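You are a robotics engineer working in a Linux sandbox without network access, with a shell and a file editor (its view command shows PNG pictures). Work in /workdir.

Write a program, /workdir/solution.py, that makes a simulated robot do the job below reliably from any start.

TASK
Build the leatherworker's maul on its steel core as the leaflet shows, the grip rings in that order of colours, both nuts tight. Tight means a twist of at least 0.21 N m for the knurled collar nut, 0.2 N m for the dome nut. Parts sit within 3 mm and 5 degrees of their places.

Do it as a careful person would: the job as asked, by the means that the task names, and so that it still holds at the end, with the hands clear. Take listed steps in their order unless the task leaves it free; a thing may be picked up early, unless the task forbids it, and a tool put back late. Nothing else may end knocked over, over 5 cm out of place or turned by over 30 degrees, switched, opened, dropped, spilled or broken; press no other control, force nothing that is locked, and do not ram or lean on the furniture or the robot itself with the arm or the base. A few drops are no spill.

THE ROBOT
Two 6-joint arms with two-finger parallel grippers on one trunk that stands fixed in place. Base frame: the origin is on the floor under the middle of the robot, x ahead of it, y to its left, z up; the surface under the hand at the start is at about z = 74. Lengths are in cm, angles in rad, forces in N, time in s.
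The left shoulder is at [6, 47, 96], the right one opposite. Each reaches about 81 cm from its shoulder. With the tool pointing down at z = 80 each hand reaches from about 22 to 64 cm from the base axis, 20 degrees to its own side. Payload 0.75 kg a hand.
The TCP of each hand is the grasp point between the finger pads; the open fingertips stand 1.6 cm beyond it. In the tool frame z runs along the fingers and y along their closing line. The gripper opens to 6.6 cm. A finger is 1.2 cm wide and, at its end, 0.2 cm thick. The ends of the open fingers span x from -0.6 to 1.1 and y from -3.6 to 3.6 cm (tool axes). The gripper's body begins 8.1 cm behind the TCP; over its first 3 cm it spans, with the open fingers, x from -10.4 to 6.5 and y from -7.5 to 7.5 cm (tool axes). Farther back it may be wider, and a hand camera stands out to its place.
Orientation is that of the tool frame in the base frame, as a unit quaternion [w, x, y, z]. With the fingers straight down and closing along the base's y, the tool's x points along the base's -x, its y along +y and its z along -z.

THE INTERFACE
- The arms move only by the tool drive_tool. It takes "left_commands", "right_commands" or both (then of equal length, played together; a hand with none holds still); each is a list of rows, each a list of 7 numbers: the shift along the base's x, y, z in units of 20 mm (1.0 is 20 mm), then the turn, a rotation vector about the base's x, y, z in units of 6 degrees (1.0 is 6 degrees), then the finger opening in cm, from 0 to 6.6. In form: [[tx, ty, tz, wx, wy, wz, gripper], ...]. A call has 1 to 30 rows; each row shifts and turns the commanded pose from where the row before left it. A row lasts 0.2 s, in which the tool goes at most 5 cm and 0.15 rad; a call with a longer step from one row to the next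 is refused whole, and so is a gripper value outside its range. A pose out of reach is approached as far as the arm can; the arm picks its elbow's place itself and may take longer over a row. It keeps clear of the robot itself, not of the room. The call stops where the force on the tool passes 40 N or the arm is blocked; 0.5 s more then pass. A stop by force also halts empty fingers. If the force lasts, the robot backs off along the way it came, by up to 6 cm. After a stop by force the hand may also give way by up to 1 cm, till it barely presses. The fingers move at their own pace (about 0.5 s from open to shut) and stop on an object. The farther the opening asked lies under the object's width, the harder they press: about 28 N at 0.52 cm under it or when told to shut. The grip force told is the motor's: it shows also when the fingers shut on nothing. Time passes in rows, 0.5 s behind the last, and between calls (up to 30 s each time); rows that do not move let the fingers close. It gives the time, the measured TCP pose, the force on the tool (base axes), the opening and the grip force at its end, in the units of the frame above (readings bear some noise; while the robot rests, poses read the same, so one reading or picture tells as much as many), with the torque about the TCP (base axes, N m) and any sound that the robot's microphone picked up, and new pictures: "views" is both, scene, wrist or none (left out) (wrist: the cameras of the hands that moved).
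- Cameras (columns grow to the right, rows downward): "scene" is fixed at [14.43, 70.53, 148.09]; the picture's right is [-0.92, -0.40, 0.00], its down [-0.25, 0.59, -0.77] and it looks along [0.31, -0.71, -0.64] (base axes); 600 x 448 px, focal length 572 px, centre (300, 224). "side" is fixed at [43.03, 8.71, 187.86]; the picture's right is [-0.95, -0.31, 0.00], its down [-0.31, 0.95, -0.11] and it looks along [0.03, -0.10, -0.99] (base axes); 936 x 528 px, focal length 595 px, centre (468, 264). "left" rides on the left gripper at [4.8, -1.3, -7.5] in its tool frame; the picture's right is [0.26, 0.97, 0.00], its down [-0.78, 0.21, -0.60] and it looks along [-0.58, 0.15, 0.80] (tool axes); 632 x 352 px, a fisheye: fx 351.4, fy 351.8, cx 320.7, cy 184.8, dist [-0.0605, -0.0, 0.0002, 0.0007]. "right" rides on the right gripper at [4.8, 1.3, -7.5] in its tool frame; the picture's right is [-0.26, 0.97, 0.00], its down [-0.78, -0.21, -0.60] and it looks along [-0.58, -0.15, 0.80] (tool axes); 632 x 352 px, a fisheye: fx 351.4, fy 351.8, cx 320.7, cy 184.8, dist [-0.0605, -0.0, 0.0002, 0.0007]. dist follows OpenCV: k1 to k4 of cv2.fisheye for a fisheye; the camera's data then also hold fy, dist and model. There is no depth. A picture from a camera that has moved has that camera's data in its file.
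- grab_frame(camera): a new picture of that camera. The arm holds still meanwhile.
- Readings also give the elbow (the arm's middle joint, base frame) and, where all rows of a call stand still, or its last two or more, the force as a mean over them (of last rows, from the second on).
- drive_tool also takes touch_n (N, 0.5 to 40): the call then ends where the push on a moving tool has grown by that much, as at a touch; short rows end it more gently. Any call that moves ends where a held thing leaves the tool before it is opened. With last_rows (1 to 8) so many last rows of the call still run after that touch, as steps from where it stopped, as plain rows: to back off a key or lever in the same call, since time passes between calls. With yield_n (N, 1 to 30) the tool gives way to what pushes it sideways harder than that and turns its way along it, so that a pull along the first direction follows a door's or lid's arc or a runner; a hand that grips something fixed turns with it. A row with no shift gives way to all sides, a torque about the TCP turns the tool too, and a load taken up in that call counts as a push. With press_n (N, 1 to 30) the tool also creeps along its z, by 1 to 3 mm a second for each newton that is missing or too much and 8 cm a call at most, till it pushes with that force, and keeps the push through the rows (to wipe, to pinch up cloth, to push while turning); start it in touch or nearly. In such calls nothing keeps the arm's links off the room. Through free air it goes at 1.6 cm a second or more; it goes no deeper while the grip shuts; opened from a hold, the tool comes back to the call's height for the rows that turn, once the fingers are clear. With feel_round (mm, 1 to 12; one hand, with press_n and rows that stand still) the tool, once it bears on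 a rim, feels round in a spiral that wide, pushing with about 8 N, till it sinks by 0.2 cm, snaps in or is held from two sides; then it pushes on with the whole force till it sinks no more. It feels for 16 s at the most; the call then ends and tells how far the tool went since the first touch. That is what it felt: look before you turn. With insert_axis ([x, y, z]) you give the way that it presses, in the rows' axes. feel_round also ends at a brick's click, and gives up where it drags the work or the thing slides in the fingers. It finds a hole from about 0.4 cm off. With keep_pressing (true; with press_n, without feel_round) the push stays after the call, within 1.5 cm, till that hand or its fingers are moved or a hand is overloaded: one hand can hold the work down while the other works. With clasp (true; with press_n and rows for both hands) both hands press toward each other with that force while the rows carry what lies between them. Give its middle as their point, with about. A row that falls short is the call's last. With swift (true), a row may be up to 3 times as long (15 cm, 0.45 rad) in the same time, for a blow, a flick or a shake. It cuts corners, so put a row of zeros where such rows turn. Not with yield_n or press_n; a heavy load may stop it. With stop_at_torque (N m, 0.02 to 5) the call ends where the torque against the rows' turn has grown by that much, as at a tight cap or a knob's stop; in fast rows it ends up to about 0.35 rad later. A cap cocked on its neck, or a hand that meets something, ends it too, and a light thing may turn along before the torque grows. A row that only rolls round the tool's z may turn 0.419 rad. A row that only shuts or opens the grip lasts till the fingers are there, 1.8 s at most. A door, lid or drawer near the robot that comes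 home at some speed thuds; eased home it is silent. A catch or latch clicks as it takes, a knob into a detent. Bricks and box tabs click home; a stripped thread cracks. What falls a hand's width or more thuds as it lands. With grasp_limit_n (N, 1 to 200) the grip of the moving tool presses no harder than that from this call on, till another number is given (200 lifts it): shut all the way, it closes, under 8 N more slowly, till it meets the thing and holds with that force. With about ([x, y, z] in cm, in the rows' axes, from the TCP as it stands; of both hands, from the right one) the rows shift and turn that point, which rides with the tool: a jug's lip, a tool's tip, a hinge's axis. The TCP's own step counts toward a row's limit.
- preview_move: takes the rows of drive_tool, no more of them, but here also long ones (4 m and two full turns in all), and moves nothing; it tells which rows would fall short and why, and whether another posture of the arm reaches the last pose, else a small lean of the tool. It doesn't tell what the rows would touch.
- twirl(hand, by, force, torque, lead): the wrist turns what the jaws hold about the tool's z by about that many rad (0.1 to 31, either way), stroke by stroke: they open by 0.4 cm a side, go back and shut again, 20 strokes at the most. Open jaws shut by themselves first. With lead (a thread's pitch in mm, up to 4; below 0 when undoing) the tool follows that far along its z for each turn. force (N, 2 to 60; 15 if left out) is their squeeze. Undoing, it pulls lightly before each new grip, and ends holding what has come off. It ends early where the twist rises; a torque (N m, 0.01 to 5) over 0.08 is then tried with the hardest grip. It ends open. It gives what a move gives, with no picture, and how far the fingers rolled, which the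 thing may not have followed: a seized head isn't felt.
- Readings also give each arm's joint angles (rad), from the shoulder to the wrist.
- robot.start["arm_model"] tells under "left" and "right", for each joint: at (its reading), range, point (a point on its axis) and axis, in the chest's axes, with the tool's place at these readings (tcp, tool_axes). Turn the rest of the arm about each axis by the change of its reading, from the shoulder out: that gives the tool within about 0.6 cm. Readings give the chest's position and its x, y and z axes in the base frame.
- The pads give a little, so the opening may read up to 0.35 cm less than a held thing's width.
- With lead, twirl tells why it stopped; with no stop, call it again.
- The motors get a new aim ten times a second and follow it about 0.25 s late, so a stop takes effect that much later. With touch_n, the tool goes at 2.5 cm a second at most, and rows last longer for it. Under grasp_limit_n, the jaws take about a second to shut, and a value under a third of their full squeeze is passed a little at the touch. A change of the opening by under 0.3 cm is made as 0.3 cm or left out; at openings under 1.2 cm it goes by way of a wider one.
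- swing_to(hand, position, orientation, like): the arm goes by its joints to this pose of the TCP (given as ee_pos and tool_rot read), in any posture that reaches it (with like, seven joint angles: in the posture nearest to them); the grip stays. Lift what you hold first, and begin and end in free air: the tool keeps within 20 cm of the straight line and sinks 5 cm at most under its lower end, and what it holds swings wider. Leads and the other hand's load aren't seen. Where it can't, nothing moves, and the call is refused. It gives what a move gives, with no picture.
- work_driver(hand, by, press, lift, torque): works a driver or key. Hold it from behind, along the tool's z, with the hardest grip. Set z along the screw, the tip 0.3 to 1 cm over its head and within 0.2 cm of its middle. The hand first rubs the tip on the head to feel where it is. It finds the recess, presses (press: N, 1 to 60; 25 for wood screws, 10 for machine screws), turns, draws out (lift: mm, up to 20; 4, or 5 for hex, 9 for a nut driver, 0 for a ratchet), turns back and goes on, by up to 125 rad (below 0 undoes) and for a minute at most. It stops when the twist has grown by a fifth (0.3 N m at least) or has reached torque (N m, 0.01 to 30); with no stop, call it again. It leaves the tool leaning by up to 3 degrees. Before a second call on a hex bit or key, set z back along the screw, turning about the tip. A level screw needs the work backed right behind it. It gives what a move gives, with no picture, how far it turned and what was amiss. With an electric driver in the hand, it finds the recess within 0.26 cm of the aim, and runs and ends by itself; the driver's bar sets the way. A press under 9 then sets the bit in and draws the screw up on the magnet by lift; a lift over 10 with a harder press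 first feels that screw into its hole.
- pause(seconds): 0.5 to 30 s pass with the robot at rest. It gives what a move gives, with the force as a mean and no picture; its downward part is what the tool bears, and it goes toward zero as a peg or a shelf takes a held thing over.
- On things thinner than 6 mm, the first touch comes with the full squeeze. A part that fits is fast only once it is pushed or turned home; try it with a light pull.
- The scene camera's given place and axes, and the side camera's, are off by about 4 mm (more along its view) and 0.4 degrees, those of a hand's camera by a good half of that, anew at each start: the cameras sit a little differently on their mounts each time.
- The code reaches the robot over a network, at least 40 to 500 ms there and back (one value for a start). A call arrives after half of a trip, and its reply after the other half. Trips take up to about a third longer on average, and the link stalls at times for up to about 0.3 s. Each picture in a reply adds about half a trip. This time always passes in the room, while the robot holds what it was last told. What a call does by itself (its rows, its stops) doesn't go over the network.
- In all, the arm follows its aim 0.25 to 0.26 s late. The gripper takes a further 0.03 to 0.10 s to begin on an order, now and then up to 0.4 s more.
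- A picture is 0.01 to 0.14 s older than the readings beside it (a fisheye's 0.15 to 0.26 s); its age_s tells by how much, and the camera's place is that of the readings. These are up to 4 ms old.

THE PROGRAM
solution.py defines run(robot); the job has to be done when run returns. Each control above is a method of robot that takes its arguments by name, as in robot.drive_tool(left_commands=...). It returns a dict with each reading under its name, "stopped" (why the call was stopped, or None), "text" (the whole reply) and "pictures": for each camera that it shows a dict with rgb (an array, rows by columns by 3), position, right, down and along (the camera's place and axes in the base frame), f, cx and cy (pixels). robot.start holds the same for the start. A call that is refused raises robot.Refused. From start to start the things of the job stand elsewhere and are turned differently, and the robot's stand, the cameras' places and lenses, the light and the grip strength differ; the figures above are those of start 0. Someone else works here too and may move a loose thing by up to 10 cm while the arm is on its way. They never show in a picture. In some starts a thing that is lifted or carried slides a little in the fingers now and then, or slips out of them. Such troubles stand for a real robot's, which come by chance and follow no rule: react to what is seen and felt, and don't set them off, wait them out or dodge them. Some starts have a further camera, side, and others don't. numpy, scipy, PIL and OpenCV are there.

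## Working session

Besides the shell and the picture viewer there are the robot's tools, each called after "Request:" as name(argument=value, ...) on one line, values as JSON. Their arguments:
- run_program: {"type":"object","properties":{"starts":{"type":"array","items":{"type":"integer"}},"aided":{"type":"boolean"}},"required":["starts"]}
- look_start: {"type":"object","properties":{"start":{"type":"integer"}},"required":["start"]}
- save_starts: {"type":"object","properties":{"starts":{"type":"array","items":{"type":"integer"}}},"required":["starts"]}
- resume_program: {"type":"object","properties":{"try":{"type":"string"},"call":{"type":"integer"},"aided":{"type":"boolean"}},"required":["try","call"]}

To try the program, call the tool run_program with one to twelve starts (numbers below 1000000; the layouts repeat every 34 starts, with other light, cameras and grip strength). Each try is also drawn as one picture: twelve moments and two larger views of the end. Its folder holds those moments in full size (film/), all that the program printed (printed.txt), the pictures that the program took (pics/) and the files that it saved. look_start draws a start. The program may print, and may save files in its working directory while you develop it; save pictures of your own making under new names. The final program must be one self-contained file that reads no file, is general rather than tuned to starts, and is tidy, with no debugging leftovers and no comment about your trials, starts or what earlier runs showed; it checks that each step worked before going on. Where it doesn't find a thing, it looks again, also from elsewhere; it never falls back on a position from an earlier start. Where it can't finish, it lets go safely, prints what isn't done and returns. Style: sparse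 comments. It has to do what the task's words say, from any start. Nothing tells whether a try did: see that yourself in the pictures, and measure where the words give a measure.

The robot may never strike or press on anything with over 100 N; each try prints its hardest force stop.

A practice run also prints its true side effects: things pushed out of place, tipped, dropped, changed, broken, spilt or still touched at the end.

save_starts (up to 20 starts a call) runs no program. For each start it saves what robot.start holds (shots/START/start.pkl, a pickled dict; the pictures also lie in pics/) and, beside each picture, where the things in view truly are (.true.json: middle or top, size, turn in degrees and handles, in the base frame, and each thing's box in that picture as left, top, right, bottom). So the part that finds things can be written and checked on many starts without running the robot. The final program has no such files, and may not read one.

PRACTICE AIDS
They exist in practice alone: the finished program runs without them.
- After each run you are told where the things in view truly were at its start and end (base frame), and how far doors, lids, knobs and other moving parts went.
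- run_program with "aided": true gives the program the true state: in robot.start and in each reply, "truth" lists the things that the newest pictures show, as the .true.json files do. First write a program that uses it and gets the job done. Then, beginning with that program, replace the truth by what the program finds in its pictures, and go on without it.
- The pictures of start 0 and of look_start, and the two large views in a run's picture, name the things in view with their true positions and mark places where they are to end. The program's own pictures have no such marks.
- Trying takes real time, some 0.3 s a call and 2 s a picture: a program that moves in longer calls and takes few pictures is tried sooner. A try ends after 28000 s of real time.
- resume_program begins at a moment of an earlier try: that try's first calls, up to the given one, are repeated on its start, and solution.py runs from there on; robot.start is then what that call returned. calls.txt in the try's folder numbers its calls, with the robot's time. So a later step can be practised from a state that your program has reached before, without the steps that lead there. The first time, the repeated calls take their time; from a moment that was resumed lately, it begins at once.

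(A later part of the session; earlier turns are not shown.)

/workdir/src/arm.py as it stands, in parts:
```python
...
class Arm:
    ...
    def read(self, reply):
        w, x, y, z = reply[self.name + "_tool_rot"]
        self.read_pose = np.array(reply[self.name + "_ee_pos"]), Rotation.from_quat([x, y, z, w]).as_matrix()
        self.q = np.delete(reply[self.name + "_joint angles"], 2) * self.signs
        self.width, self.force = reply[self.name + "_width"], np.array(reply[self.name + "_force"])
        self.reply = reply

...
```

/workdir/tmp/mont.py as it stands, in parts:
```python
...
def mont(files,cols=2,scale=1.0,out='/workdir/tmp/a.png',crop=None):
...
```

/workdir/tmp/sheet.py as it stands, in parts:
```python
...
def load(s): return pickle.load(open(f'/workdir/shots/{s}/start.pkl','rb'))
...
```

```bash
cd /workdir && cat src/kin.py src/arm.py
```

```text
import numpy as np
import cv2
from scipy.spatial.transform import Rotation

UP = np.array([0.0, 0.0, 1.0])
OPEN = 6.6


def unit(v):
    v = np.asarray(v, float)
    return v / max(np.linalg.norm(v), 1e-12)


def rot(v):
    return cv2.Rodrigues(np.asarray(v, float))[0]


def rotvec(R):
    return Rotation.from_matrix(R).as_rotvec()


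def rz(a):
    c, s = np.cos(a), np.sin(a)
    return np.array([[c, -s, 0], [s, c, 0], [0, 0, 1.0]])


def ry(a):
    c, s = np.cos(a), np.sin(a)
    return np.array([[c, 0, s], [0, 1.0, 0], [-s, 0, c]])


def tool(yaw, tilt):
    """Tool axes with a level closing line, the fingers leaning by tilt toward the heading yaw."""
    return rz(yaw) @ ry(np.pi - tilt)


def wrap(a):
    return (a + np.pi) % (2 * np.pi) - np.pi


UPPER, ELBOW_OFFSET, FOREARM, HAND = 30.0, 6.0, 30.0, 20.0
LOW = np.array([-3.05, -1.81, 0.035, -3.05, -1.83, -3.05])
HIGH = np.array([3.05, 1.22, 3.10, 3.05, 2.19, 3.05])


def fk(shoulder, q):
    """TCP and tool axes; q is in the right arm's sense of turning."""
    A = rz(q[0]) @ ry(q[1])
    B = A @ ry(q[2])
    R = B @ rz(q[3]) @ ry(q[4]) @ rz(q[5])
    return shoulder + A @ [ELBOW_OFFSET, 0, UPPER] + B[:, 2] * FOREARM + R[:, 2] * HAND, R


def ik(shoulder, p, R, near=None):
    w = p - R[:, 2] * HAND - shoulder
    r, d, a = np.hypot(w[0], w[1]), np.linalg.norm(w), np.hypot(UPPER, ELBOW_OFFSET)
    c = (d * d - a * a - FOREARM ** 2) / (2 * a * FOREARM)
    if abs(c) >= 1:
        return None
    bend, crook = np.arccos(c), np.arctan2(ELBOW_OFFSET, UPPER)
    q0 = np.arctan2(w[1], w[0])
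    q1 = np.arctan2(r, w[2]) - np.arctan2(FOREARM * np.sin(bend), a + FOREARM * c) - crook
    q2 = bend + crook
    M = (rz(q0) @ ry(q1 + q2)).T @ R
    q4 = np.arccos(np.clip(M[2, 2], -1, 1))
    q3, q5 = np.arctan2(M[1, 2], M[0, 2]), np.arctan2(M[2, 1], -M[2, 0])
    both = [np.array([q0, q1, q2, q3, q4, q5]),
            np.array([q0, q1, q2, wrap(q3 + np.pi), -q4, wrap(q5 + np.pi)])]
    return min(both, key=lambda q: abs(q[3] - (0 if near is None else near[3])))


class Cam:
    def __init__(self, pic, R=None, c=None):
        self.pic = pic
        self.R = np.c_[pic["right"], pic["down"], pic["along"]] if R is None else R
        if R is None:
            u, _, vt = np.linalg.svd(self.R)
            self.R = u @ vt
        self.c = np.array(pic["position"], float) if c is None else c
        self.k = pic["dist"] if pic.get("model") == "fisheye" else None
        self.f = np.array([pic["f"], pic.get("fy", pic["f"])])
        self.o = np.array([pic["cx"], pic["cy"]])

    def bent(self, t):
        t2 = t * t
        return t * (1 + t2 * (self.k[0] + t2 * (self.k[1] + t2 * (self.k[2] + t2 * self.k[3]))))

    def project(self, P):
        q = (np.asarray(P, float) - self.c) @ self.R
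        if self.k is None:
            return self.o + self.f * q[..., :2] / np.maximum(q[..., 2:], 1e-3)
        r = np.maximum(np.hypot(q[..., 0], q[..., 1]), 1e-9)
        return self.o + self.f * q[..., :2] * (self.bent(np.arctan2(r, q[..., 2])) / r)[..., None]

    def ray(self, uv):
        m = (np.asarray(uv, float) - self.o) / self.f
        r = np.maximum(np.linalg.norm(m, axis=-1, keepdims=True), 1e-9)
        if self.k is None:
            t = np.arctan(r)
        else:
            t = r.copy()
            for _ in range(6):
                t += r - self.bent(t)
        return np.concatenate([m / r * np.sin(t), np.cos(t)], axis=-1) @ self.R.T

    def on_level(self, uv, z):
        d = self.ray(uv)
        return self.c + d * ((z - self.c[2]) / d[..., 2:])


class Trouble(Exception):
    pass


def jacobian(q):
    """Joint axes and, for each, the TCP's motion per radian."""
    A = rz(q[0]) @ ry(q[1])
    B = A @ ry(q[2])
    C = B @ rz(q[3]) @ ry(q[4])
    elbow = A @ [ELBOW_OFFSET, 0, UPPER]
    wrist = elbow + B[:, 2] * FOREARM
    axes = np.array([UP, A[:, 1], A[:, 1], B[:, 2], C[:, 1], C[:, 2]])
    points = np.array([0 * UP, 0 * UP, elbow, wrist, wrist, wrist])
    return np.vstack([np.cross(axes, wrist + C[:, 2] * HAND - points).T, axes.T])


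def gravity(q, load):
    """Rough weight torque on the shoulder and the elbow, N m."""
    upper = ELBOW_OFFSET * np.cos(q[1]) + UPPER * np.sin(q[1])
    fore = FOREARM * np.sin(q[1] + q[2])
    hand = (ry(q[1] + q[2]) @ rz(q[3]) @ ry(q[4]))[0, 2]
    elbow = 0.75 * fore / 2 + 0.85 * (fore + 9 * hand) + load * (fore + HAND * hand)
    return 0.0981 * np.array([0, elbow + (2.1 + load) * upper, elbow, 0, 0, 0])


class Arm:
    """One arm, driven in joint space against its dead bands.

    calib holds what the pictures tell of its errors: joint offsets, base shift, hand shift, camera turn.
    The servo model (dead band of each joint, band and sag per N m, place of the commanded pose) is a Kalman filter.
    """
    CALIB_SPREAD = np.r_[[0.02] * 3, [0.05] * 3, [0.6] * 6, [0.005] * 3]

    def __init__(self, robot, name):
        self.robot, self.name = robot, name
        self.side = 1 if name == "left" else -1
        self.signs = np.array([-self.side, 1, 1, -self.side, 1, -self.side])
        self.shoulder = np.round(robot.start["chest position"], 1) + robot.start["arm_model"][name]["point"][1]
        self.calib, self.pad_shift, self.load, self.grip = np.zeros(15), np.zeros(3), 0.0, OPEN
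        self.read(robot.start)
        self.aim = self.read_pose
        self.q_aim, self.heading = self.q.copy(), np.zeros(6)
        self.servo = np.array([3, 10, 8, 4, 4.5, 3.5, 1.4, 3.4, 2.4]) * 1e-3
        self.cov = np.diag(np.r_[[0.8] * 3, [0.02] * 3, np.array([1.5, 3, 3, 1.5, 1.5, 2, 0.5, 0.7, 0.7]) * 1e-3] ** 2)

    def read(self, reply):
        w, x, y, z = reply[self.name + "_tool_rot"]
        self.read_pose = np.array(reply[self.name + "_ee_pos"]), Rotation.from_quat([x, y, z, w]).as_matrix()
        self.q = np.delete(reply[self.name + "_joint angles"], 2) * self.signs
        self.width, self.force = reply[self.name + "_width"], np.array(reply[self.name + "_force"])
        self.reply = reply

    def correction(self, q, calib):
        """The turn and shift that take what is read to ride on the hand to where it truly is."""
        p0, R0 = fk(self.shoulder, q)
        p1, R1 = fk(self.shoulder + calib[6:9], q + calib[:6])
        turn = R1 @ R0.T
        return turn, p1 + R1 @ calib[9:12] - turn @ p0

    def pose(self):
        turn, shift = self.correction(self.q, self.calib)
        R = turn @ self.read_pose[1]
        return turn @ self.read_pose[0] + shift + R @ self.pad_shift, R

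    def forward(self, q):
        p, R = fk(self.shoulder + self.calib[6:9], q + self.calib[:6])
        return p + R @ (self.calib[9:12] + self.pad_shift), R

    def solve(self, p, R, near=None):
        q = ik(self.shoulder + self.calib[6:9], p - R @ (self.calib[9:12] + self.pad_shift), R, near)
        if q is None:
            return None
        q = q - self.calib[:6]
        return q if (q > LOW).all() and (q < HIGH).all() else None

    def lag_terms(self, q, heading):
        g = gravity(q, self.load)
        terms = np.zeros((6, 9))
        terms[:, :6] = -np.diag(heading)
        terms[1, 6], terms[1, 7], terms[2, 8] = -heading[1] * abs(g[1]), g[1], g[2]
        return terms

    def lead(self, q, heading):
        """The joint command that brings the joints to q when they last moved that way."""
        return q - self.lag_terms(q, heading) @ self.servo

    def learn(self, moved):
        J = jacobian(self.q_aim)
        J[3:] = self.aim[1].T @ J[3:]
        terms = self.lag_terms(self.q, self.heading)
        error = self.q - self.q_aim - terms @ self.servo
        self.cov += np.diag(np.r_[[0.01] * 3, [2e-4] * 3, [5e-5] * 9] ** 2)
        if not moved.any():
            return
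        H = np.c_[np.linalg.pinv(J, 1e-4), terms][moved]
        S = H @ self.cov @ H.T + np.eye(moved.sum()) * 0.003 ** 2
        error = error[moved]
        S *= max(1, error @ np.linalg.solve(S, error) / (4 * moved.sum()))
        gain = self.cov @ H.T @ np.linalg.inv(S)
        self.cov -= gain @ H @ self.cov
        x = gain @ error
        self.servo += x[6:]
        self.set_aim(self.aim[0] + x[:3], self.aim[1] @ rot(x[3:6]))

    def set_aim(self, p, R):
        q = ik(self.shoulder, p, R, self.q_aim)
        self.aim, self.q_aim = (p, R), self.q_aim if q is None else q

    def send(self, commands, free=True, still=1, **options):
        """Play joint commands as rows. Gives why the call stopped, or None."""
        rows, poses, q = [], [self.aim], self.q_aim
        for goal in commands:
            p, R = fk(self.shoulder, goal)
            size = max(np.linalg.norm(p - poses[-1][0]) / 4.2, np.linalg.norm(rotvec(R @ poses[-1][1].T)) / 0.13)
            for t in np.linspace(0, 1, int(size) + 2)[1:]:
                poses.append(fk(self.shoulder, q + t * (goal - q)))
                (p0, R0), (p1, R1) = poses[-2:]
                rows.append([*((p1 - p0) / 2), *(np.degrees(rotvec(R1 @ R0.T)) / 6), self.grip])
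            q = goal
        rows += [[0] * 6 + [self.grip]] * still
        before = self.q
        for k in range(0, len(rows), 30):
            part = [[float(v) for v in row] for row in rows[k:k + 30]]
            self.read(self.robot.drive_tool(**{self.name + "_commands": part}, **options))
            if self.reply["stopped"]:
                self.q_aim = self.q
                self.set_aim(*self.read_pose)
                self.cov[:6], self.cov[:, :6] = 0, 0
                self.cov[:6, :6] = np.diag([0.5] * 3 + [0.015] * 3) ** 2
                return self.reply["stopped"]
        self.aim, self.q_aim = poses[-1], q
        if free:
            self.learn(self.driven & (abs(self.q - before) > 0.004))
        return None

    def follow(self, path, pace=1.0, **options):
        """Go through these joint positions, leading each joint by its dead band."""
        commands, q, run = [], self.q, np.zeros(6)
        for goal in path:
            distance = np.linalg.norm(fk(0, goal)[0] - fk(0, q)[0])
            count = int(max(abs(goal - q).max() / 0.11, distance / 2.8) / pace) + 1
            step = (goal - q) / count
            for k in range(count):
                heading = np.where(abs(step) > 3e-4, np.sign(step), self.heading)
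                run = np.where(heading == self.heading, run, 0) + abs(step)
                self.heading = heading
                commands.append(self.lead(q + step * (k + 1), heading))
            q = goal
        self.driven = run > 0.012
        return self.send(commands, **options)

    def nudge(self, dq, **options):
        """Turn the joints by a little; those asked for next to nothing stay stuck where they are."""
        active = abs(dq) > 5e-4
        self.heading = np.where(active, np.sign(dq), self.heading)
        onward, anew = self.q_aim + dq, self.lead(self.q + dq, 0.75 * self.heading)
        goal = np.where((onward - anew) * self.heading > 0, onward, anew)
        self.driven = active
        return self.send([np.where(active, goal, self.q_aim)], **options)

    def settle(self, p, R, tolerance=(0.1, 0.1, 0.1), angle=0.02, tries=8, **options):
        """Creep up on a pose until it is met within the tolerances."""
        scale = np.r_[tolerance, [angle] * 3]
        for k in range(tries + 1):
            at, axes = self.pose()
            error = np.r_[p - at, rotvec(R @ axes.T)] / scale
            if max(np.linalg.norm(error[:2]), abs(error[2]), np.linalg.norm(error[3:])) < 1:
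                return True
            if k == tries:
                break
            J = jacobian(self.q) / scale[:, None]
            cost = np.diag([150, 250, 200, 40, 40, 40]) * 0.5
            dq = np.linalg.lstsq(np.vstack([J, cost]), np.r_[error, np.zeros(6)], rcond=None)[0]
            if self.nudge(dq, **options):
                break
        return False

    def set_grip(self, width, **options):
        self.grip = float(np.clip(width, 0, OPEN))
        return self.send([], free=False, still=3, **options)

    def picture(self):
        return self.robot.grab_frame(camera=self.name)["pictures"][self.name]
```

```bash
cd /workdir && cat src/vis.py tmp/dbg.py tmp/mont.py tmp/tab.py tmp/exp4.py
```

```text
def drum(radius, height, bevel, top_bevel=None):
    t, h = bevel if top_bevel is None else top_bevel, height / 2
    return [(radius - bevel, -h), (radius, bevel - h), (radius, h - t), (radius - t, h)]


class Kind:
    """A round part: its rims (radius, height over its middle), its bore and its colour."""

    def __init__(self, name, rims, bore, colour):
        self.name, self.rims, self.bore, self.colour = name, np.array(rims), bore, colour
        self.radius, self.half = self.rims[:, 0].max(), self.rims[-1, 1]


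DOME_RIMS = [(1.24, -1.05), (1.3, -0.99)] + [(1.3 * np.cos(a), 0.05 + np.sin(a)) for a in np.linspace(0, 1.5, 7)]
KINDS = {k.name: k for k in [
    Kind("head", drum(2.8, 6.6, 0.15), 0.68, "pale"),
    Kind("plate", drum(2.3, 0.8, 0.08), 0.66, "pale"),
    Kind("collar nut", drum(1.6, 1.4, 0.08), 0.62, "brass"),
    Kind("black ring", drum(1.5, 1.1, 0.06), 0.46, "black"),
    Kind("brown ring", drum(1.6, 1.1, 0.06), 0.46, "brown"),
    Kind("beige ring", drum(1.7, 1.1, 0.06), 0.46, "beige"),
    Kind("red ring", drum(1.7, 1.1, 0.06), 0.46, "red"),
    Kind("pommel", drum(1.8, 0.9, 0.06, 0.22), 0.45, "brass"),
    Kind("dome nut", DOME_RIMS, 0.42, "brass")]}

# log lightness, log red/green, log green/blue against the board's grey: middle and spread
COLOURS = {
    "pale": ([-0.15, 0.01, 0.03], [0.42, 0.06, 0.08]),
    "mat": ([-0.65, -0.17, 0.14], [0.35, 0.05, 0.07]),
    "black": ([-1.35, 0.04, 0.0], [0.33, 0.08, 0.09]),
    "brown": ([-1.0, 0.35, 0.27], [0.3, 0.08, 0.1]),
    "beige": ([-0.35, 0.27, 0.45], [0.27, 0.06, 0.09]),
    "red": ([-0.95, 0.78, 0.08], [0.35, 0.16, 0.1]),
    "brass": ([-0.8, 0.26, 0.92], [0.45, 0.07, 0.2])}
ANGLES = np.linspace(0, 2 * np.pi, 48, endpoint=False)


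def sample(image, uv):
    flat = uv.reshape(-1, 2).astype(np.float32)
    n = len(flat)
    flat = np.pad(flat, ((0, -n % 256), (0, 0))).reshape(-1, 256, 2)
    out = cv2.remap(image, flat, None, cv2.INTER_LINEAR, borderMode=cv2.BORDER_REPLICATE)
    return out.reshape(-1, *image.shape[2:])[:n].reshape(uv.shape[:-1] + image.shape[2:])


def across(axis):
    u = unit(np.cross(axis, [1.0, 0, 0] if abs(axis[0]) < 0.8 else [0, 1.0, 0]))
    return u, np.cross(axis, u)


class View:
    """A picture with its camera, its colour classes and its edges."""

    def __init__(self, pic, cam, white):
        self.cam, self.rgb = cam, pic["rgb"]
        self.size = np.array(self.rgb.shape[1::-1])
        image = cv2.GaussianBlur(self.rgb.astype(np.float32), (0, 0), 0.7) / np.float32(white)
        log = np.log(image + 0.01)
        self.tone = np.dstack([log.mean(2), log[..., 0] - log[..., 1], log[..., 1] - log[..., 2]])
        cost = {c: (((self.tone - np.float32(m)) / np.float32(s)) ** 2).sum(2) for c, (m, s) in COLOURS.items()}
        cost["black"] = np.where(self.tone[..., 0] < -1.5, np.minimum(cost["black"], 3), cost["black"])
        odds = {c: 1 / (1 + v / 6) ** 4 for c, v in cost.items()}
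        total = sum(odds.values()) + 0.002
        self.like = {c: (v / total).astype(np.float32) for c, v in odds.items()}
        r, g, b = cv2.split(image)
        self.mix = np.dstack([(r + g + b) / 3, (r - g) * 1.3, g - b])
        gx = cv2.Sobel(self.mix, cv2.CV_32F, 1, 0, scale=0.125)
        gy = cv2.Sobel(self.mix, cv2.CV_32F, 0, 1, scale=0.125)
        level = (cv2.blur(self.mix[..., 0], (5, 5)) + 0.15) ** 2
        self.tensor = np.dstack([(gx * gx).sum(2) / level, (gx * gy).sum(2) / level, (gy * gy).sum(2) / level])

    def inside(self, uv, margin=2):
        return ((uv >= margin) & (uv <= self.size - 1 - margin)).all(-1)

    def edge(self, uv, n):
        """Strength of an edge with normal n, less what runs across it."""
        t = sample(self.tensor, uv)
        along = t[..., 0] * n[..., 0] ** 2 + 2 * t[..., 1] * n[..., 0] * n[..., 1] + t[..., 2] * n[..., 1] ** 2
        return np.sqrt(np.maximum(along - 3 * (t[..., 0] + t[..., 2] - along), 0))


def outline(cam, kind, centre, axis, count=56):
    """Points of a part's outline and of its bore's rim, their normals in the picture, and which are the bore's."""
    u, v = across(axis)
    circle = np.outer(np.cos(ANGLES), u) + np.outer(np.sin(ANGLES), v)
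    P = (kind.rims[:, 0, None, None] * circle + kind.rims[:, 1, None, None] * axis).reshape(-1, 3) + centre
    sight = unit(centre - cam.c)
    d = P - cam.c
    flat = d @ np.array(across(sight)).T / np.maximum(d @ sight, 0.5)[:, None] * 1000
    hull = cv2.convexHull(flat.astype(np.float32), returnPoints=False)[:, 0]
    hull = np.r_[hull, hull[0]]
    s = np.r_[0, np.cumsum(np.linalg.norm(np.diff(flat[hull], axis=0), axis=1))]
    at = np.linspace(0, s[-1], count, endpoint=False)
    loops = [np.stack([np.interp(at, s, P[hull, i]) for i in range(3)], 1)]
    facing = -sight @ axis
    if abs(facing) > 0.2 + kind.half / np.linalg.norm(centre - cam.c) and (facing < 0 or kind.name != "dome nut"):
        loops.append(centre + np.sign(facing) * kind.half * axis + kind.bore * circle[::3])
    normals = []
    for loop in loops:
        uv = cam.project(loop)
        n = (np.roll(uv, -1, 0) - np.roll(uv, 1, 0))[:, ::-1] * [1, -1]
        n /= np.maximum(np.linalg.norm(n, axis=1, keepdims=True), 1e-9)
        normals.append(n * np.sign(((uv - uv.mean(0)) * n).sum()))
    P = np.vstack(loops)
    return P, np.vstack(normals), np.arange(len(P)) >= count


def evidence(view, kind, uv, n, bore):
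    """How well each place looks like that stretch of the part's outline, from 0 to 1, and the edge's strength."""
    e = view.edge(uv, n)
    own = view.like[kind.colour]
    within, beyond = sample(own, uv - 2 * n), sample(own, uv + 2 * n)
    darker = sample(view.tone[..., 0], uv + 1.5 * n) - sample(view.tone[..., 0], uv - 1.5 * n)
    gate = within if kind.colour == "pale" else np.sqrt(within) * (1 - 0.85 * beyond)
    gate = np.where(bore, np.clip(darker * 8, 0, 1) * np.sqrt(beyond), gate)
    return gate * e / (e + 0.025) * view.inside(uv), e * np.sqrt(gate)


def slide(view, kind, centre, axis, reach):
    """The middle, shifted across the line of sight by up to reach pixels, at which the outline fits best."""
    cam = view.cam
    P, n, bore = outline(cam, kind, centre, axis, 40)
    steps = np.arange(-reach, reach + 0.1, 1.5)
    shifts = np.stack(np.meshgrid(steps, steps), -1).reshape(-1, 1, 2)
    score = evidence(view, kind, cam.project(P) + shifts, n, bore)[0].mean(1)
    best = shifts[np.argmax(score * (1 - 0.15 * (shifts[:, 0] ** 2).sum(1) / reach ** 2)), 0]
    return cam.c + cam.ray(cam.project(centre) + best) * np.linalg.norm(centre - cam.c)


class Fit:
    def __init__(self, kind, centre, axis, score, seen):
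        self.kind, self.centre, self.axis, self.score, self.seen = kind, centre, axis, score, seen


def fit_part(view, kind, centre, axis, sure=None, axis_spread=0.1, reach=(5, 4, 3, 2, 2, 1.5), anchor=None):
    """Fit a part's middle and axis to the edges. sure is the 3 x 3 weight that ties the middle to the anchor."""
    cam = view.cam
    anchor, first_axis = centre if anchor is None else anchor, axis
    sure = np.eye(3) * 0.3 if sure is None else sure
    for span in reach:
        P, n, bore = outline(cam, kind, centre, axis)
        uv = cam.project(P)
        t = np.linspace(-span - 0.5, span + 0.5, int(4 * span) + 3)
        good, strength = evidence(view, kind, uv[:, None] + t[:, None] * n[:, None], n[:, None], bore[:, None])
        rows = np.arange(len(P))
        k = 1 + np.argmax((strength * np.exp(-0.5 * (t / span) ** 2))[:, 1:-1], 1)
        e = view.edge(uv[:, None] + t[:, None] * n[:, None], n[:, None])
        for _ in range(2):
            k = np.clip(k + (e[rows, k + 1] > e[rows, k]) - (e[rows, k - 1] > e[rows, k]) * 1, 1, len(t) - 2)
        a, b, c = e[rows, k - 1], e[rows, k], e[rows, k + 1]
        off = t[k] + np.clip(0.5 * (a - c) / np.minimum(a - 2 * b + c, -1e-6), -1, 1) * (t[1] - t[0])
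        weight = good[rows, k] * (b >= np.maximum(a, c))
        if kind.colour != "black":
            weight *= bore | (sample(view.tone[..., 0], uv + (off[:, None] + 2.5) * n) > -1.45)
        u, v = across(axis)
        moves = [np.broadcast_to(d, P.shape) for d in np.eye(3)] + [np.cross(d, P - centre) for d in (u, v)]
        A = np.stack([((cam.project(P + 0.01 * m) - uv) * n).sum(1) / 0.01 for m in moves], 1)
        tie = np.zeros((5, 5))
        tie[:3, :3], tie[3, 3], tie[4, 4] = sure, 1 / axis_spread, 1 / axis_spread
        turn = np.cross(axis, first_axis)
        pull = tie @ np.r_[anchor - centre, turn @ u, turn @ v]
        x = np.zeros(5)
        for scale in (span, span / 2, max(span / 3, 0.5)):
            w = np.sqrt(weight) / (1 + ((off - A @ x) / scale / 1.5) ** 2)
            x = np.linalg.lstsq(np.vstack([A * w[:, None], tie]), np.r_[off * w, pull], rcond=None)[0]
        centre, axis = centre + x[:3], rot(x[3] * u + x[4] * v) @ axis
    hit = weight * np.exp(-0.5 * ((off - A @ x) / 0.8) ** 2)
    hidden = ~view.inside(uv) | (~bore & (sample(view.tone[..., 0], uv + 3 * n) < -1.45))
    return Fit(kind, centre, axis, hit[~hidden].sum() / max((~hidden).sum(), 0.4 * len(P)), 1 - hidden.mean())
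import sys,pickle,json,glob,os
sys.path.insert(0,'/workdir/tmp')
for f in ('kin','vis'): exec(open(f'/workdir/src/{f}.py').read())
exec(open('/workdir/tmp/base.py').read())
from mont import mont
from scipy.optimize import least_squares
np.set_printoptions(precision=2,suppress=True,linewidth=190)
def loadpic(f):
    p=json.load(open(f[:-4]+'.json'));p={k:(np.array(v) if isinstance(v,list) else v) for k,v in p.items()};p['rgb']=cv2.imread(f)[:,:,::-1].copy();return p
def draw(im,cam,kind,c,a,col=(0,255,0),s=1):
    P,n,b=outline(cam,kind,c,a)
    for u in cam.project(P): cv2.circle(im,tuple(((u+.5)*s*16-8).astype(int)),max(8,int(5*s)),col,-1,cv2.LINE_AA,4)
def simple_white(pic):
    C=Cam(pic);H,W=pic['rgb'].shape[:2];uv=np.stack(np.meshgrid(np.arange(0,W,3),np.arange(0,H,3)),-1);P=C.on_level(uv,75.2);px=pic['rgb'][::3,::3].astype(float)
    m=(abs(P[...,0]-53)<11)&(abs(P[...,1]+8)<30)&(px.mean(2)>85)&(px[...,0]>px[...,1]*.92)&(C.ray(uv)[...,2]<0)
    return np.median(px[m],0) if m.sum()>30 else np.array([165,160,150.])
def tkinds(t):
    n=t['name']
    if 'ring' in n: return {3.0:['black ring'],3.2:['brown ring'],3.4:['red ring','beige ring']}.get(t['size'][0],[])
    return {'maul head':['head'],'head plate':['plate'],'brass pommel':['pommel'],'knurled collar nut':['collar nut'],'dome nut':['dome nut']}.get(n,[])
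import sys,cv2,numpy as np,os
def mont(files,cols=2,scale=1.0,out='/workdir/tmp/a.png',crop=None):
    ims=[]
    for f in files:
        im=cv2.imread(f) if isinstance(f,str) else f
        if crop: im=im[crop[1]:crop[3],crop[0]:crop[2]]
        im=cv2.resize(im,None,fx=scale,fy=scale,interpolation=cv2.INTER_CUBIC if scale>1 else cv2.INTER_AREA)
        if isinstance(f,str): cv2.putText(im,os.path.basename(f)[:-4],(4,14),0,.5,(0,255,255),1)
        ims.append(im)
    h=max(i.shape[0] for i in ims);w=max(i.shape[1] for i in ims)
    ims=[cv2.copyMakeBorder(i,0,h-i.shape[0],0,w-i.shape[1],0) for i in ims]
    while len(ims)%cols: ims.append(ims[0]*0)
    cv2.imwrite(out,np.vstack([np.hstack(ims[i:i+cols]) for i in range(0,len(ims),cols)]))
if __name__=='__main__':
    mont(sys.argv[3:],int(sys.argv[1]),float(sys.argv[2]))
import json,glob
def things(s):
    out={}
    for f in glob.glob(f'/workdir/shots/{s}/pics/*.true.json'):
        for t in json.load(open(f))['things']:
            if 'centre' in t and 'tilt' in t: out[(t['name'],tuple(t['centre']))]=t
    return list(out.values())
if __name__=='__main__':
  import numpy as np
  for s in range(26,34):
    T=things(s)
    core=[t['centre'] for t in T if t['name']=='maul core']; b=[t for t in T if t['name']=='maul board']
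    print(s,len(T),'core',core,'board',[(x['centre'],x['yaw']) for x in b], end=' ')
    for t in T:
        if t['name'] in('maul core','maul board'): continue
        if t['tilt']>2: print('|',t['name'].split()[-1],t['centre'],t['tilt'],end=' ')
    print()
  names=set()
  for s in range(34):
    for t in things(s): names.add((t['name'],tuple(t['size'])))
  print(sorted(names))
  for s in range(34):
    T=[t for t in things(s) if t['name'] not in ('maul board',)]
    P=np.array([t['centre'][:2] for t in T]);R=np.array([t['size'][0]/2 for t in T])
    D=np.linalg.norm(P[:,None]-P[None],axis=2)-R[:,None]-R[None]+np.eye(len(P))*99
    i,j=np.unravel_index(D.argmin(),D.shape)
    reach=np.minimum(np.linalg.norm(P-[6,47],axis=1),np.linalg.norm(P-[6,-47],axis=1))
    print(s,'gap %.1f'%D.min(),T[i]['name'][-8:],'/',T[j]['name'][-8:],'reach %.0f'%reach.max(),T[reach.argmax()]['name'][-8:],P[reach.argmax()], 'x',P[:,0].min(),P[:,0].max(),'y',P[:,1].min(),P[:,1].max())
  for t in json.load(open('/workdir/shots/16/pics/000_scene.true.json'))['things']:
    if 'tilt' not in t: print(t)
import pickle
rad=np.radians
SURVEY = [((24, 40, 100), 0, -5), ((40, 42, 101), -25, -15), ((52, 40, 101), -75, 0), ((38, 22, 102), 5, -12),
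          ((33, 7, 101), -10, 0), ((24, 18, 98), -50, 10), ((30, 14, 92), 35, 5), ((31, 33, 90), -35, 20)]
def run(robot):
    arms=[Arm(robot,n) for n in('left','right')];out={'start':robot.start,'shots':[]}
    def park(a): a.follow([a.solve(np.array([22,52*a.side,104.]),tool(0,0))])
    for a in arms:
        p,R=a.pose();a.follow([a.solve(np.r_[p[:2],max(p[2],104)],R)]);park(a)
    for c in('scene','side'): out['shots'].append((c,None,robot.grab_frame(camera=c)['pictures'][c]))
    for a in arms:
        for (x,y,z),yaw,tilt in SURVEY:
            P=np.array([x,y*a.side,z],float);R=tool(rad(yaw*a.side),rad(tilt));q=a.solve(P,R)
            a.follow([q],still=2,views='wrist')
            out['shots'].append((a.name,a.q,a.reply['pictures'][a.name]))
            print(a.name,'err',np.round(a.pose()[0]-P,2),np.round((a.q-q)*1000),a.reply['stopped'])
        print(np.round(a.servo*1000,1))
        if a.name=='right':
            rng=np.random.default_rng(0)
            for k in range(12):
                P=np.array([48,-8,102.])+rng.uniform(-2,2,3);R=tool(rad(60),rad(40))
                a.follow([a.solve(P+[0,0,2],R),a.solve(P,R)],pace=.5);e=a.pose()[0]-P;t=a.reply['clock']
                ok=a.settle(P,R,(.05,.05,.15))
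                print('settle',np.round(e,2),ok,np.round(a.pose()[0]-P,2),'%.0f'%((a.reply['clock']-t)/1.0))
        park(a)
    pickle.dump(out,open('survey.pkl','wb'))
```

```bash
cd /workdir && cat tmp/base.py tmp/an5.py tmp/an6.py; python3 -c "
exec(open('tmp/dbg.py').read())
d=pickle.load(open('runs/006_start0/survey.pkl','rb'))
mont([s[2]['rgb'][:,:,::-1] for s in d['shots'][2:]],3,1.0)
mont([s[2]['rgb'][:,:,::-1] for s in d['shots'][:2]],2,1.0,out='tmp/b.png')
print(d['shots'][2][2].keys())
"
```

```text
import pickle
LOG=[]
SH={'left':np.array([6,47,96.]),'right':np.array([6,-47,96.])}
SG={'left':np.array([-1,1,1,-1,1,-1]),'right':np.ones(6)}
rad=np.radians
def pose(d,h):
    q=d[h+'_tool_rot']; return np.array(d[h+'_ee_pos']),Rotation.from_quat([*q[1:],q[0]]).as_matrix()
def J(d,h): return np.delete(d[h+'_joint angles'],2)*SG[h]
class H:
    def __init__(s,robot):
        s.r=robot; s.last=robot.start; s.C={h:pose(s.last,h) for h in SH}; s.Q={h:J(s.last,h) for h in SH}
    def play(s,h,poses,g,tag='',still=1,**k):
        p,R=s.C[h];rows=[]
        for p1,R1 in poses:
            rows.append([*((p1-p)/2),*(np.degrees(rotvec(R1@R.T))/6),g]);p,R=p1,R1
        rows+=[[0]*6+[g]]*still
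        s.last=s.r.drive_tool(**{h+'_commands':[list(map(float,r)) for r in rows]},**k)
        s.C[h]=p,R; s.Q[h]=ik(SH[h],p,R,s.Q[h])
        r=dict(s.last); r['pictures']={c:{a:b for a,b in v.items() if a!='rgb'} for c,v in r.get('pictures',{}).items()}
        LOG.append((tag,h,s.C[h],s.Q[h],r))
        if s.last['stopped']: print('STOP',tag,s.last['stopped'])
    def goq(s,h,q,g=6.6,tag='',speed=1,**k):
        q0=s.Q[h];n=int(min(28,max(1,np.ceil(np.abs(q-q0).max()/.07/speed))))
        s.play(h,[fk(SH[h],q0+(q-q0)*(i+1)/n) for i in range(n)],g,tag,**k)
    def go(s,h,p,R,g=6.6,tag='',speed=1,**k):
        p0,R0=s.C[h]; d=np.array(p)-p0; w=rotvec(R@R0.T)
        n=int(max(1,np.ceil(np.linalg.norm(d)/2.5/speed),np.ceil(np.linalg.norm(w)/.12/speed)))
        s.play(h,[(p0+d*(i+1)/n,rot(w*(i+1)/n)@R0) for i in range(n)],g,tag,**k)
exec(open('/workdir/tmp/dbg.py').read())
import time
from tab import things
out={}
for run,s in (('004_start5',5),('004_start7',7)):
    L=[l for l in pickle.load(open(f'runs/{run}/log.pkl','rb')) if l[0]=='rand']
    F=sorted(f for f in glob.glob(f'runs/{run}/pics/*.png') if '000_' not in f)
    T=[t for t in things(s) if tkinds(t)];res=[];ims=[]
    for f,(tag,h,C,Q,r) in zip(F,L):
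        pic=loadpic(f);cam=Cam(pic);V=View(pic,cam,simple_white(pic))
        best=(-1,)
        TT=[t for t in T if 'head' not in t['name']];P=np.array([t['centre'] for t in TT])
        maps=[cv2.GaussianBlur(sum(V.like[KINDS[k].colour] for k in tkinds(t))*(V.tone[...,0]>-1.6 if t['size'][0]==3 else 1).astype(np.float32) if t['size'][0]==3 else sum(V.like[KINDS[k].colour] for k in tkinds(t)),(0,0),5)*(0.3 if t['size'][0]==3 else 1) for t in TT]
        g=np.radians(np.arange(-7,7.1,1));W=np.stack(np.meshgrid(g,g,g),-1).reshape(-1,3);Rs=Rotation.from_rotvec(W).as_matrix()
        U=cam.project(np.einsum('nji,kj->nki',Rs,P-cam.c)+cam.c)
        sc=sum(sample(m,U[:,i])*V.inside(U[:,i]) for i,m in enumerate(maps))-(W**2).sum(1)*10
        cam=V.cam=Cam(pic,Rs[sc.argmax()]@cam.R,cam.c)
        for it in range(3):
            obs=[]
            for t in T:
                c=np.array(t['centre'])
                if not V.inside(cam.project(c),8): continue
                fs=[fit_part(V,KINDS[k],slide(V,KINDS[k],c,UP,12 if it==0 else 4),UP,np.diag([.1,.1,30]),.005,anchor=c) for k in tkinds(t)]
                ft=max(fs,key=lambda x:x.score)
                if ft.score>.35 and ft.seen>.75: obs.append((c,cam.project(ft.centre),ft))
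            if len(obs)<3: break
            Pw=np.array([o[0] for o in obs]);U=np.array([o[1] for o in obs]);c0=Cam(pic)
            fn=lambda x:np.r_[(Cam(pic,rot(x[:3])@c0.R,c0.c+x[3:]).project(Pw)-U).ravel(),x[3:]*.3]
            rr=least_squares(fn,np.r_[rotvec(cam.R@c0.R.T),cam.c-c0.c],loss='cauchy',f_scale=1);x=rr.x
            cam=V.cam=Cam(pic,rot(x[:3])@c0.R,c0.c+x[3:])
        if len(obs)>=3:
            res.append((h,J(r,h),Q,pose(r,h),c0.R,c0.c,Pw,U,x,{k:v for k,v in pic.items() if k!='rgb'}))
            if s==5 and len(res)%3==0: print(f[-13:-4],len(obs),'rot',np.degrees(x[:3]),'dc',x[3:],'res %.2f'%np.median(abs(rr.fun)),'score %.2f'%np.mean([o[2].score for o in obs]))
        im=pic['rgb'][:,:,::-1].copy()
        for t in T: draw(im,cam,KINDS[tkinds(t)[0]],np.array(t['centre']),UP)
        ims.append(im)
    out[s]=res
    if s==5: mont(ims[0:60:15],2,1.3)
pickle.dump(out,open('tmp/pnp.pkl','wb'))
exec(open('/workdir/tmp/dbg.py').read())
exec(open('/workdir/tmp/an3.py').read().split('def grav')[1].join(['def grav','']).split('for run,s')[0])
out=pickle.load(open('tmp/pnp.pkl','rb'))
for s in out:
  for hand in('right','left'):
    D=[d for d in out[s] if d[0]==hand]
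    pre=[]
    for h,q,Q,(p,R),Rc,cc,Pw,U,x,pic in D:
        pf,Rf=fk(SH[h],q);pre.append((q,grav(q),np.sign(q-Q-np.mean([d[1]-d[2] for d in D],0)),Rf.T@Rc,Rf.T@(cc-pf),Pw,U,pic))
    def model(x,use):
        res=[]
        for q,g,sg,Rm,cm,Pw,U,pic in pre:
            dq=x[:6]+use[0]*x[12:18]*g+use[1]*x[18:24]*sg+use[2]*x[24:30]*(q-[.5,0,1.9,0,1,0])
            p,R=fk(SH[hand]+use[3]*x[30:33],q+dq)
            p=p+use[3]*R@x[33:36];R=R@rot(use[4]*x[36:39])
            res.append((Cam(pic,R@rot(x[6:9])@Rm,p+R@(cm+x[9:12])).project(Pw)-U).ravel())
        return np.r_[np.concatenate(res),x[:6]*10,x[6:9]/.004,x[9:12]/.2,x[12:30]*20,x[30:36]*.5,x[36:]*10]
    for use in ((0,0,0,0,0),(0,0,0,1,1),(1,0,0,0,0),(0,1,0,0,0),(0,0,1,0,0),(1,1,1,1,1)):
        r=least_squares(model,np.zeros(39),args=(use,),loss='soft_l1');x=r.x;f=r.fun[:-39]
        print(s,hand,use,'rms %.2f'%np.sqrt((f**2).mean()),'off',np.degrees(x[:6]),'mount',np.degrees(x[6:9]),x[9:12])
        if sum(use)==5 or use[3]: print('     sag',np.degrees(x[12:18]),'lash',np.degrees(x[18:24]),'gain',x[24:30]*100,'base',x[30:33],'tool',x[33:36],np.degrees(x[36:]))
dict_keys(['position', 'right', 'down', 'along', 'f', 'cx', 'cy', 'fy', 'dist', 'model', 'age_s', 'rgb'])
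```

View /workdir/tmp/a.png

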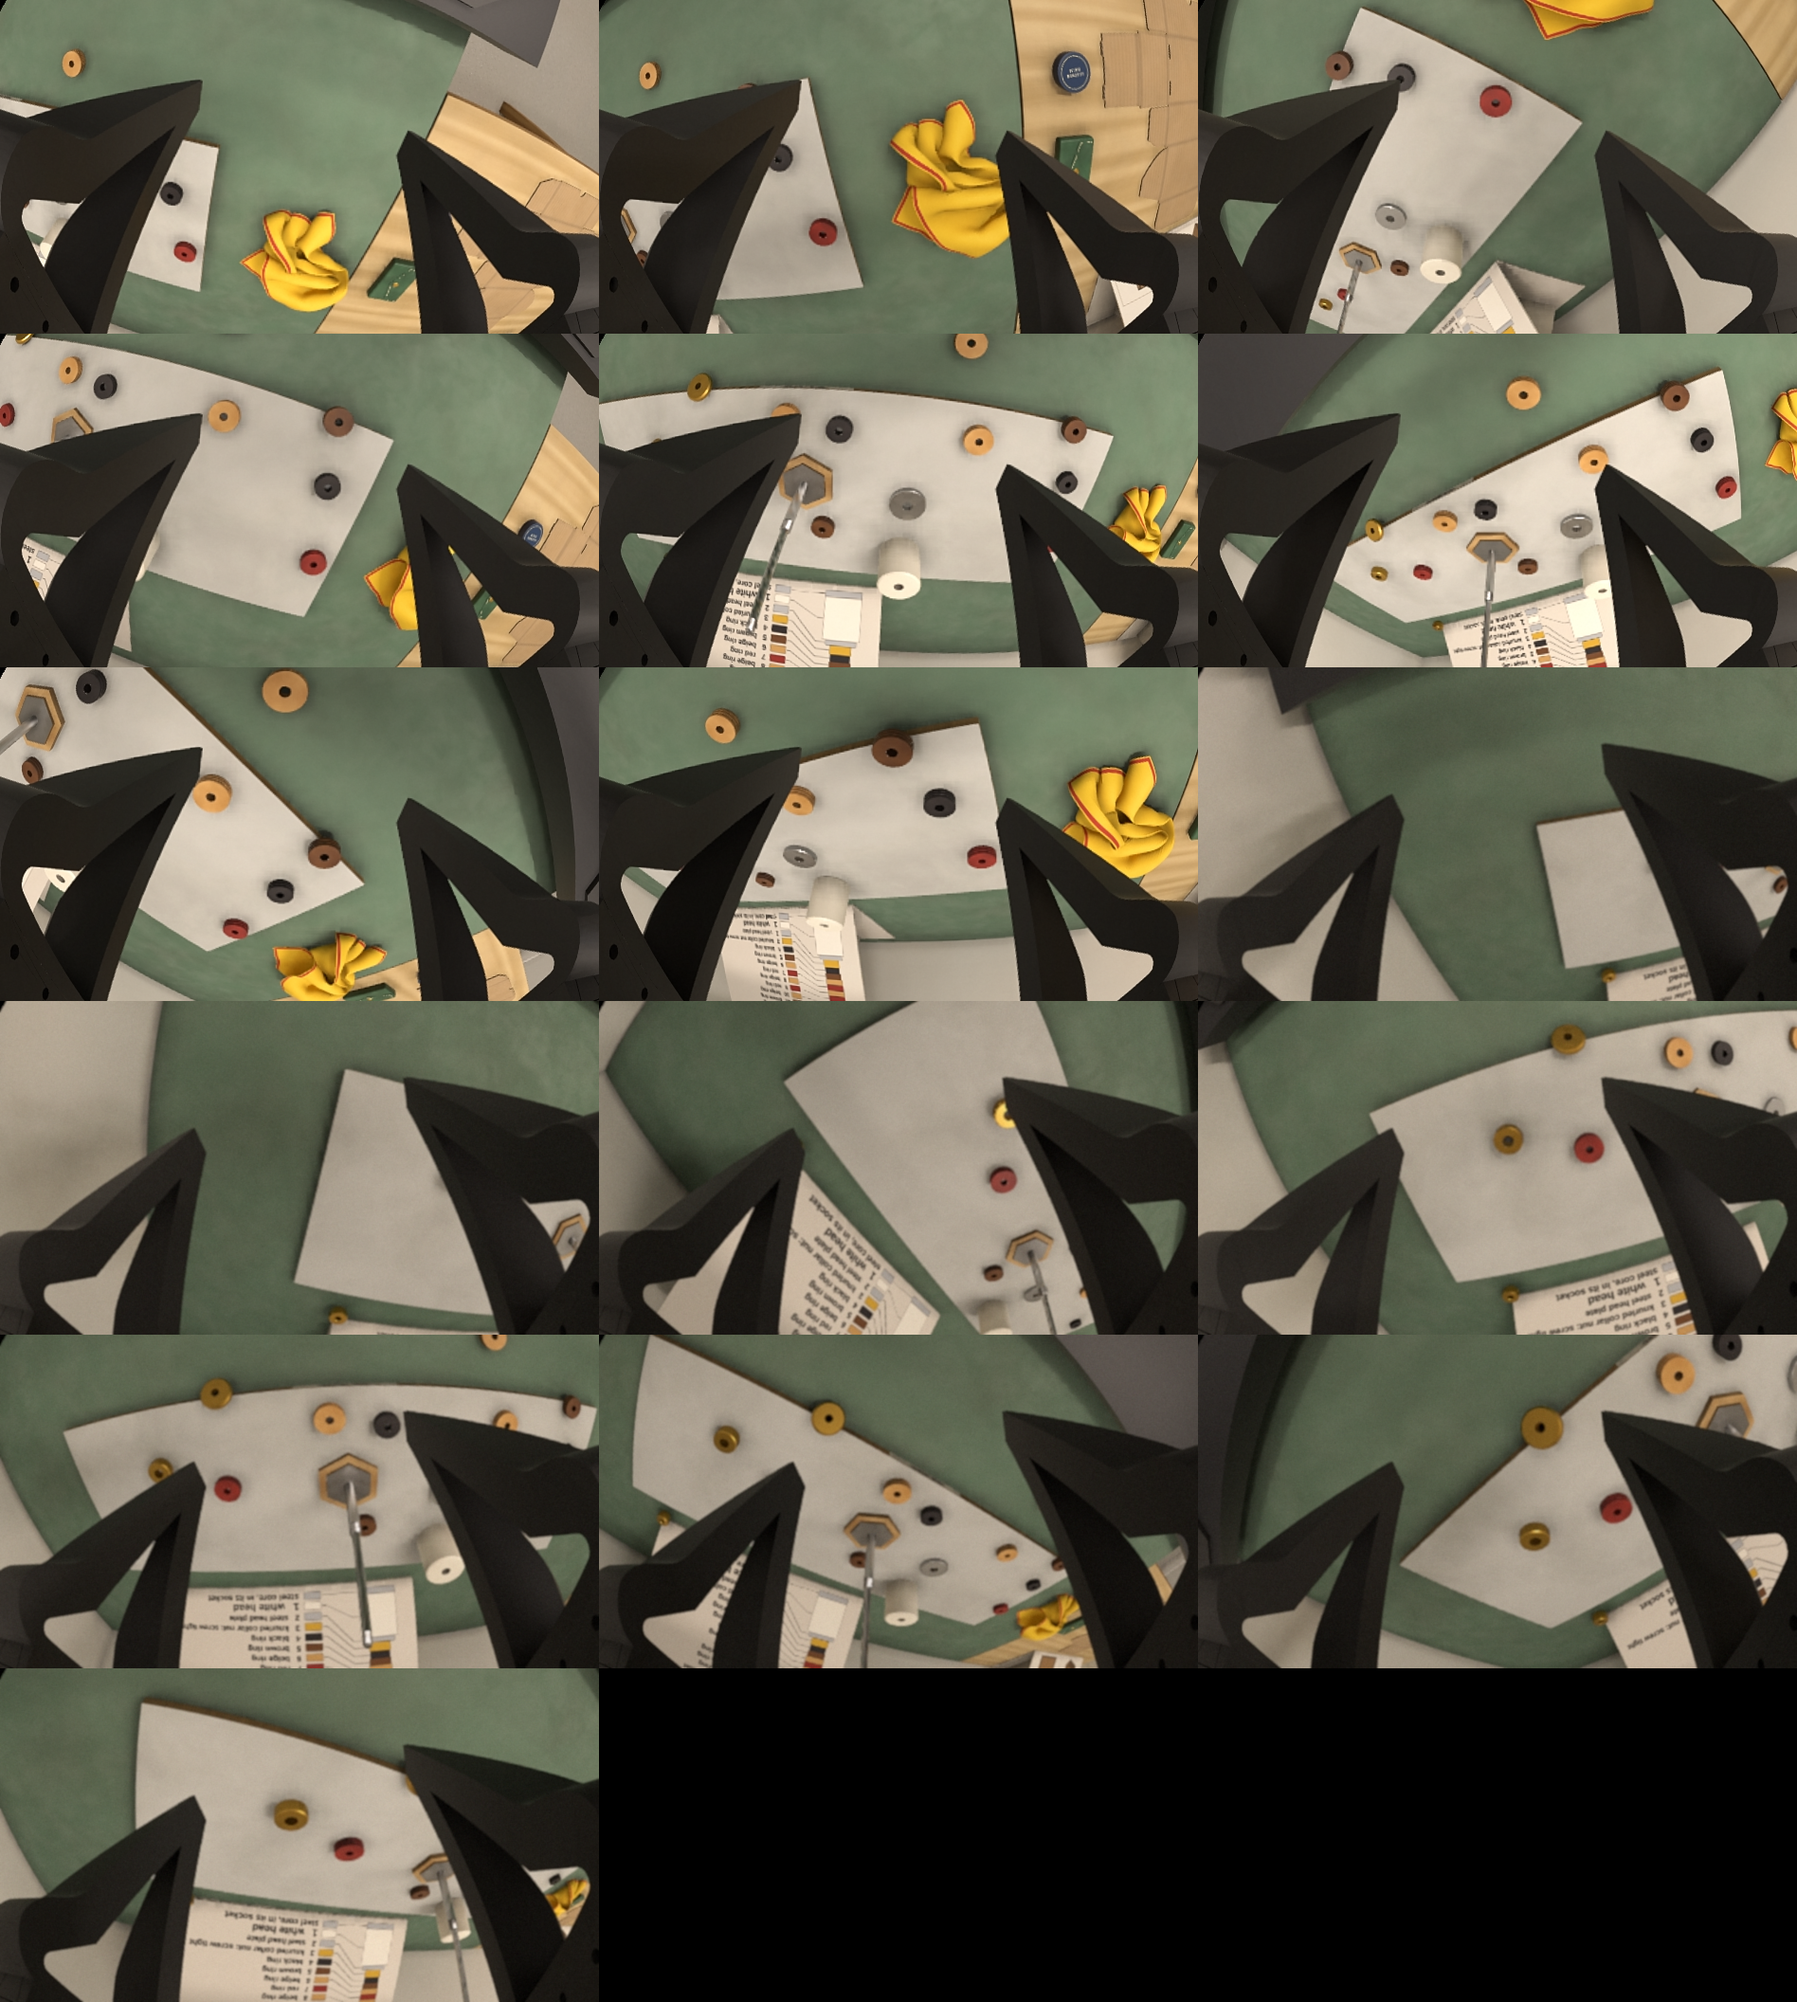

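View /workdir/tmp/b.png

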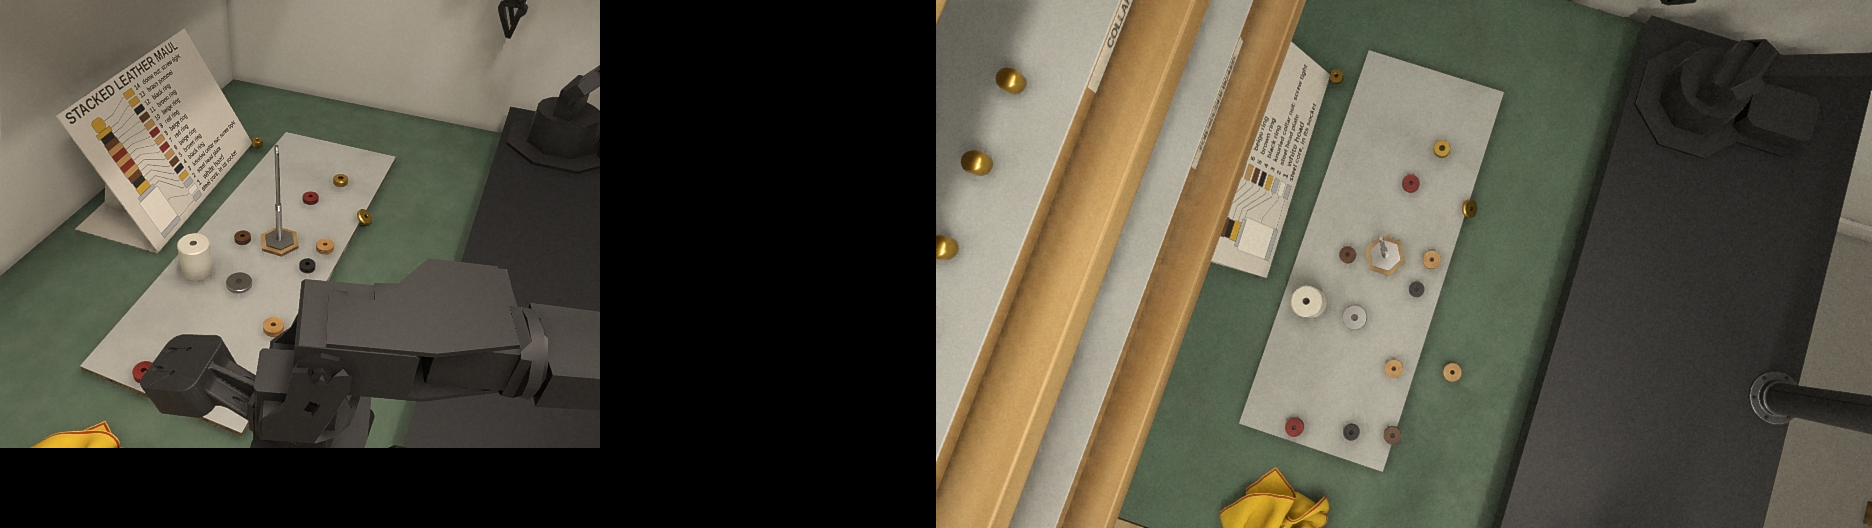

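```bash
cd /workdir && ls runs/003_start5/pics/*.png | wc -l; cat runs/003_start5/pics/005_right.json 2>/dev/null | head -c 900; ls runs/003_start5/pics/*.png | tr '\n' ' '; python3 tmp/mont.py 4 0.6 runs/003_start5/pics/*right.png
```

```text
16
runs/003_start5/pics/000_left.png runs/003_start5/pics/000_right.png runs/003_start5/pics/000_scene.png runs/003_start5/pics/000_side.png runs/003_start5/pics/051_right.png runs/003_start5/pics/053_right.png runs/003_start5/pics/053_scene.png runs/003_start5/pics/054_right.png runs/003_start5/pics/058_right.png runs/003_start5/pics/062_right.png runs/003_start5/pics/066_right.png runs/003_start5/pics/070_right.png runs/003_start5/pics/071_right.png runs/003_start5/pics/074_left.png runs/003_start5/pics/078_left.png runs/003_start5/pics/080_scene.png 
```

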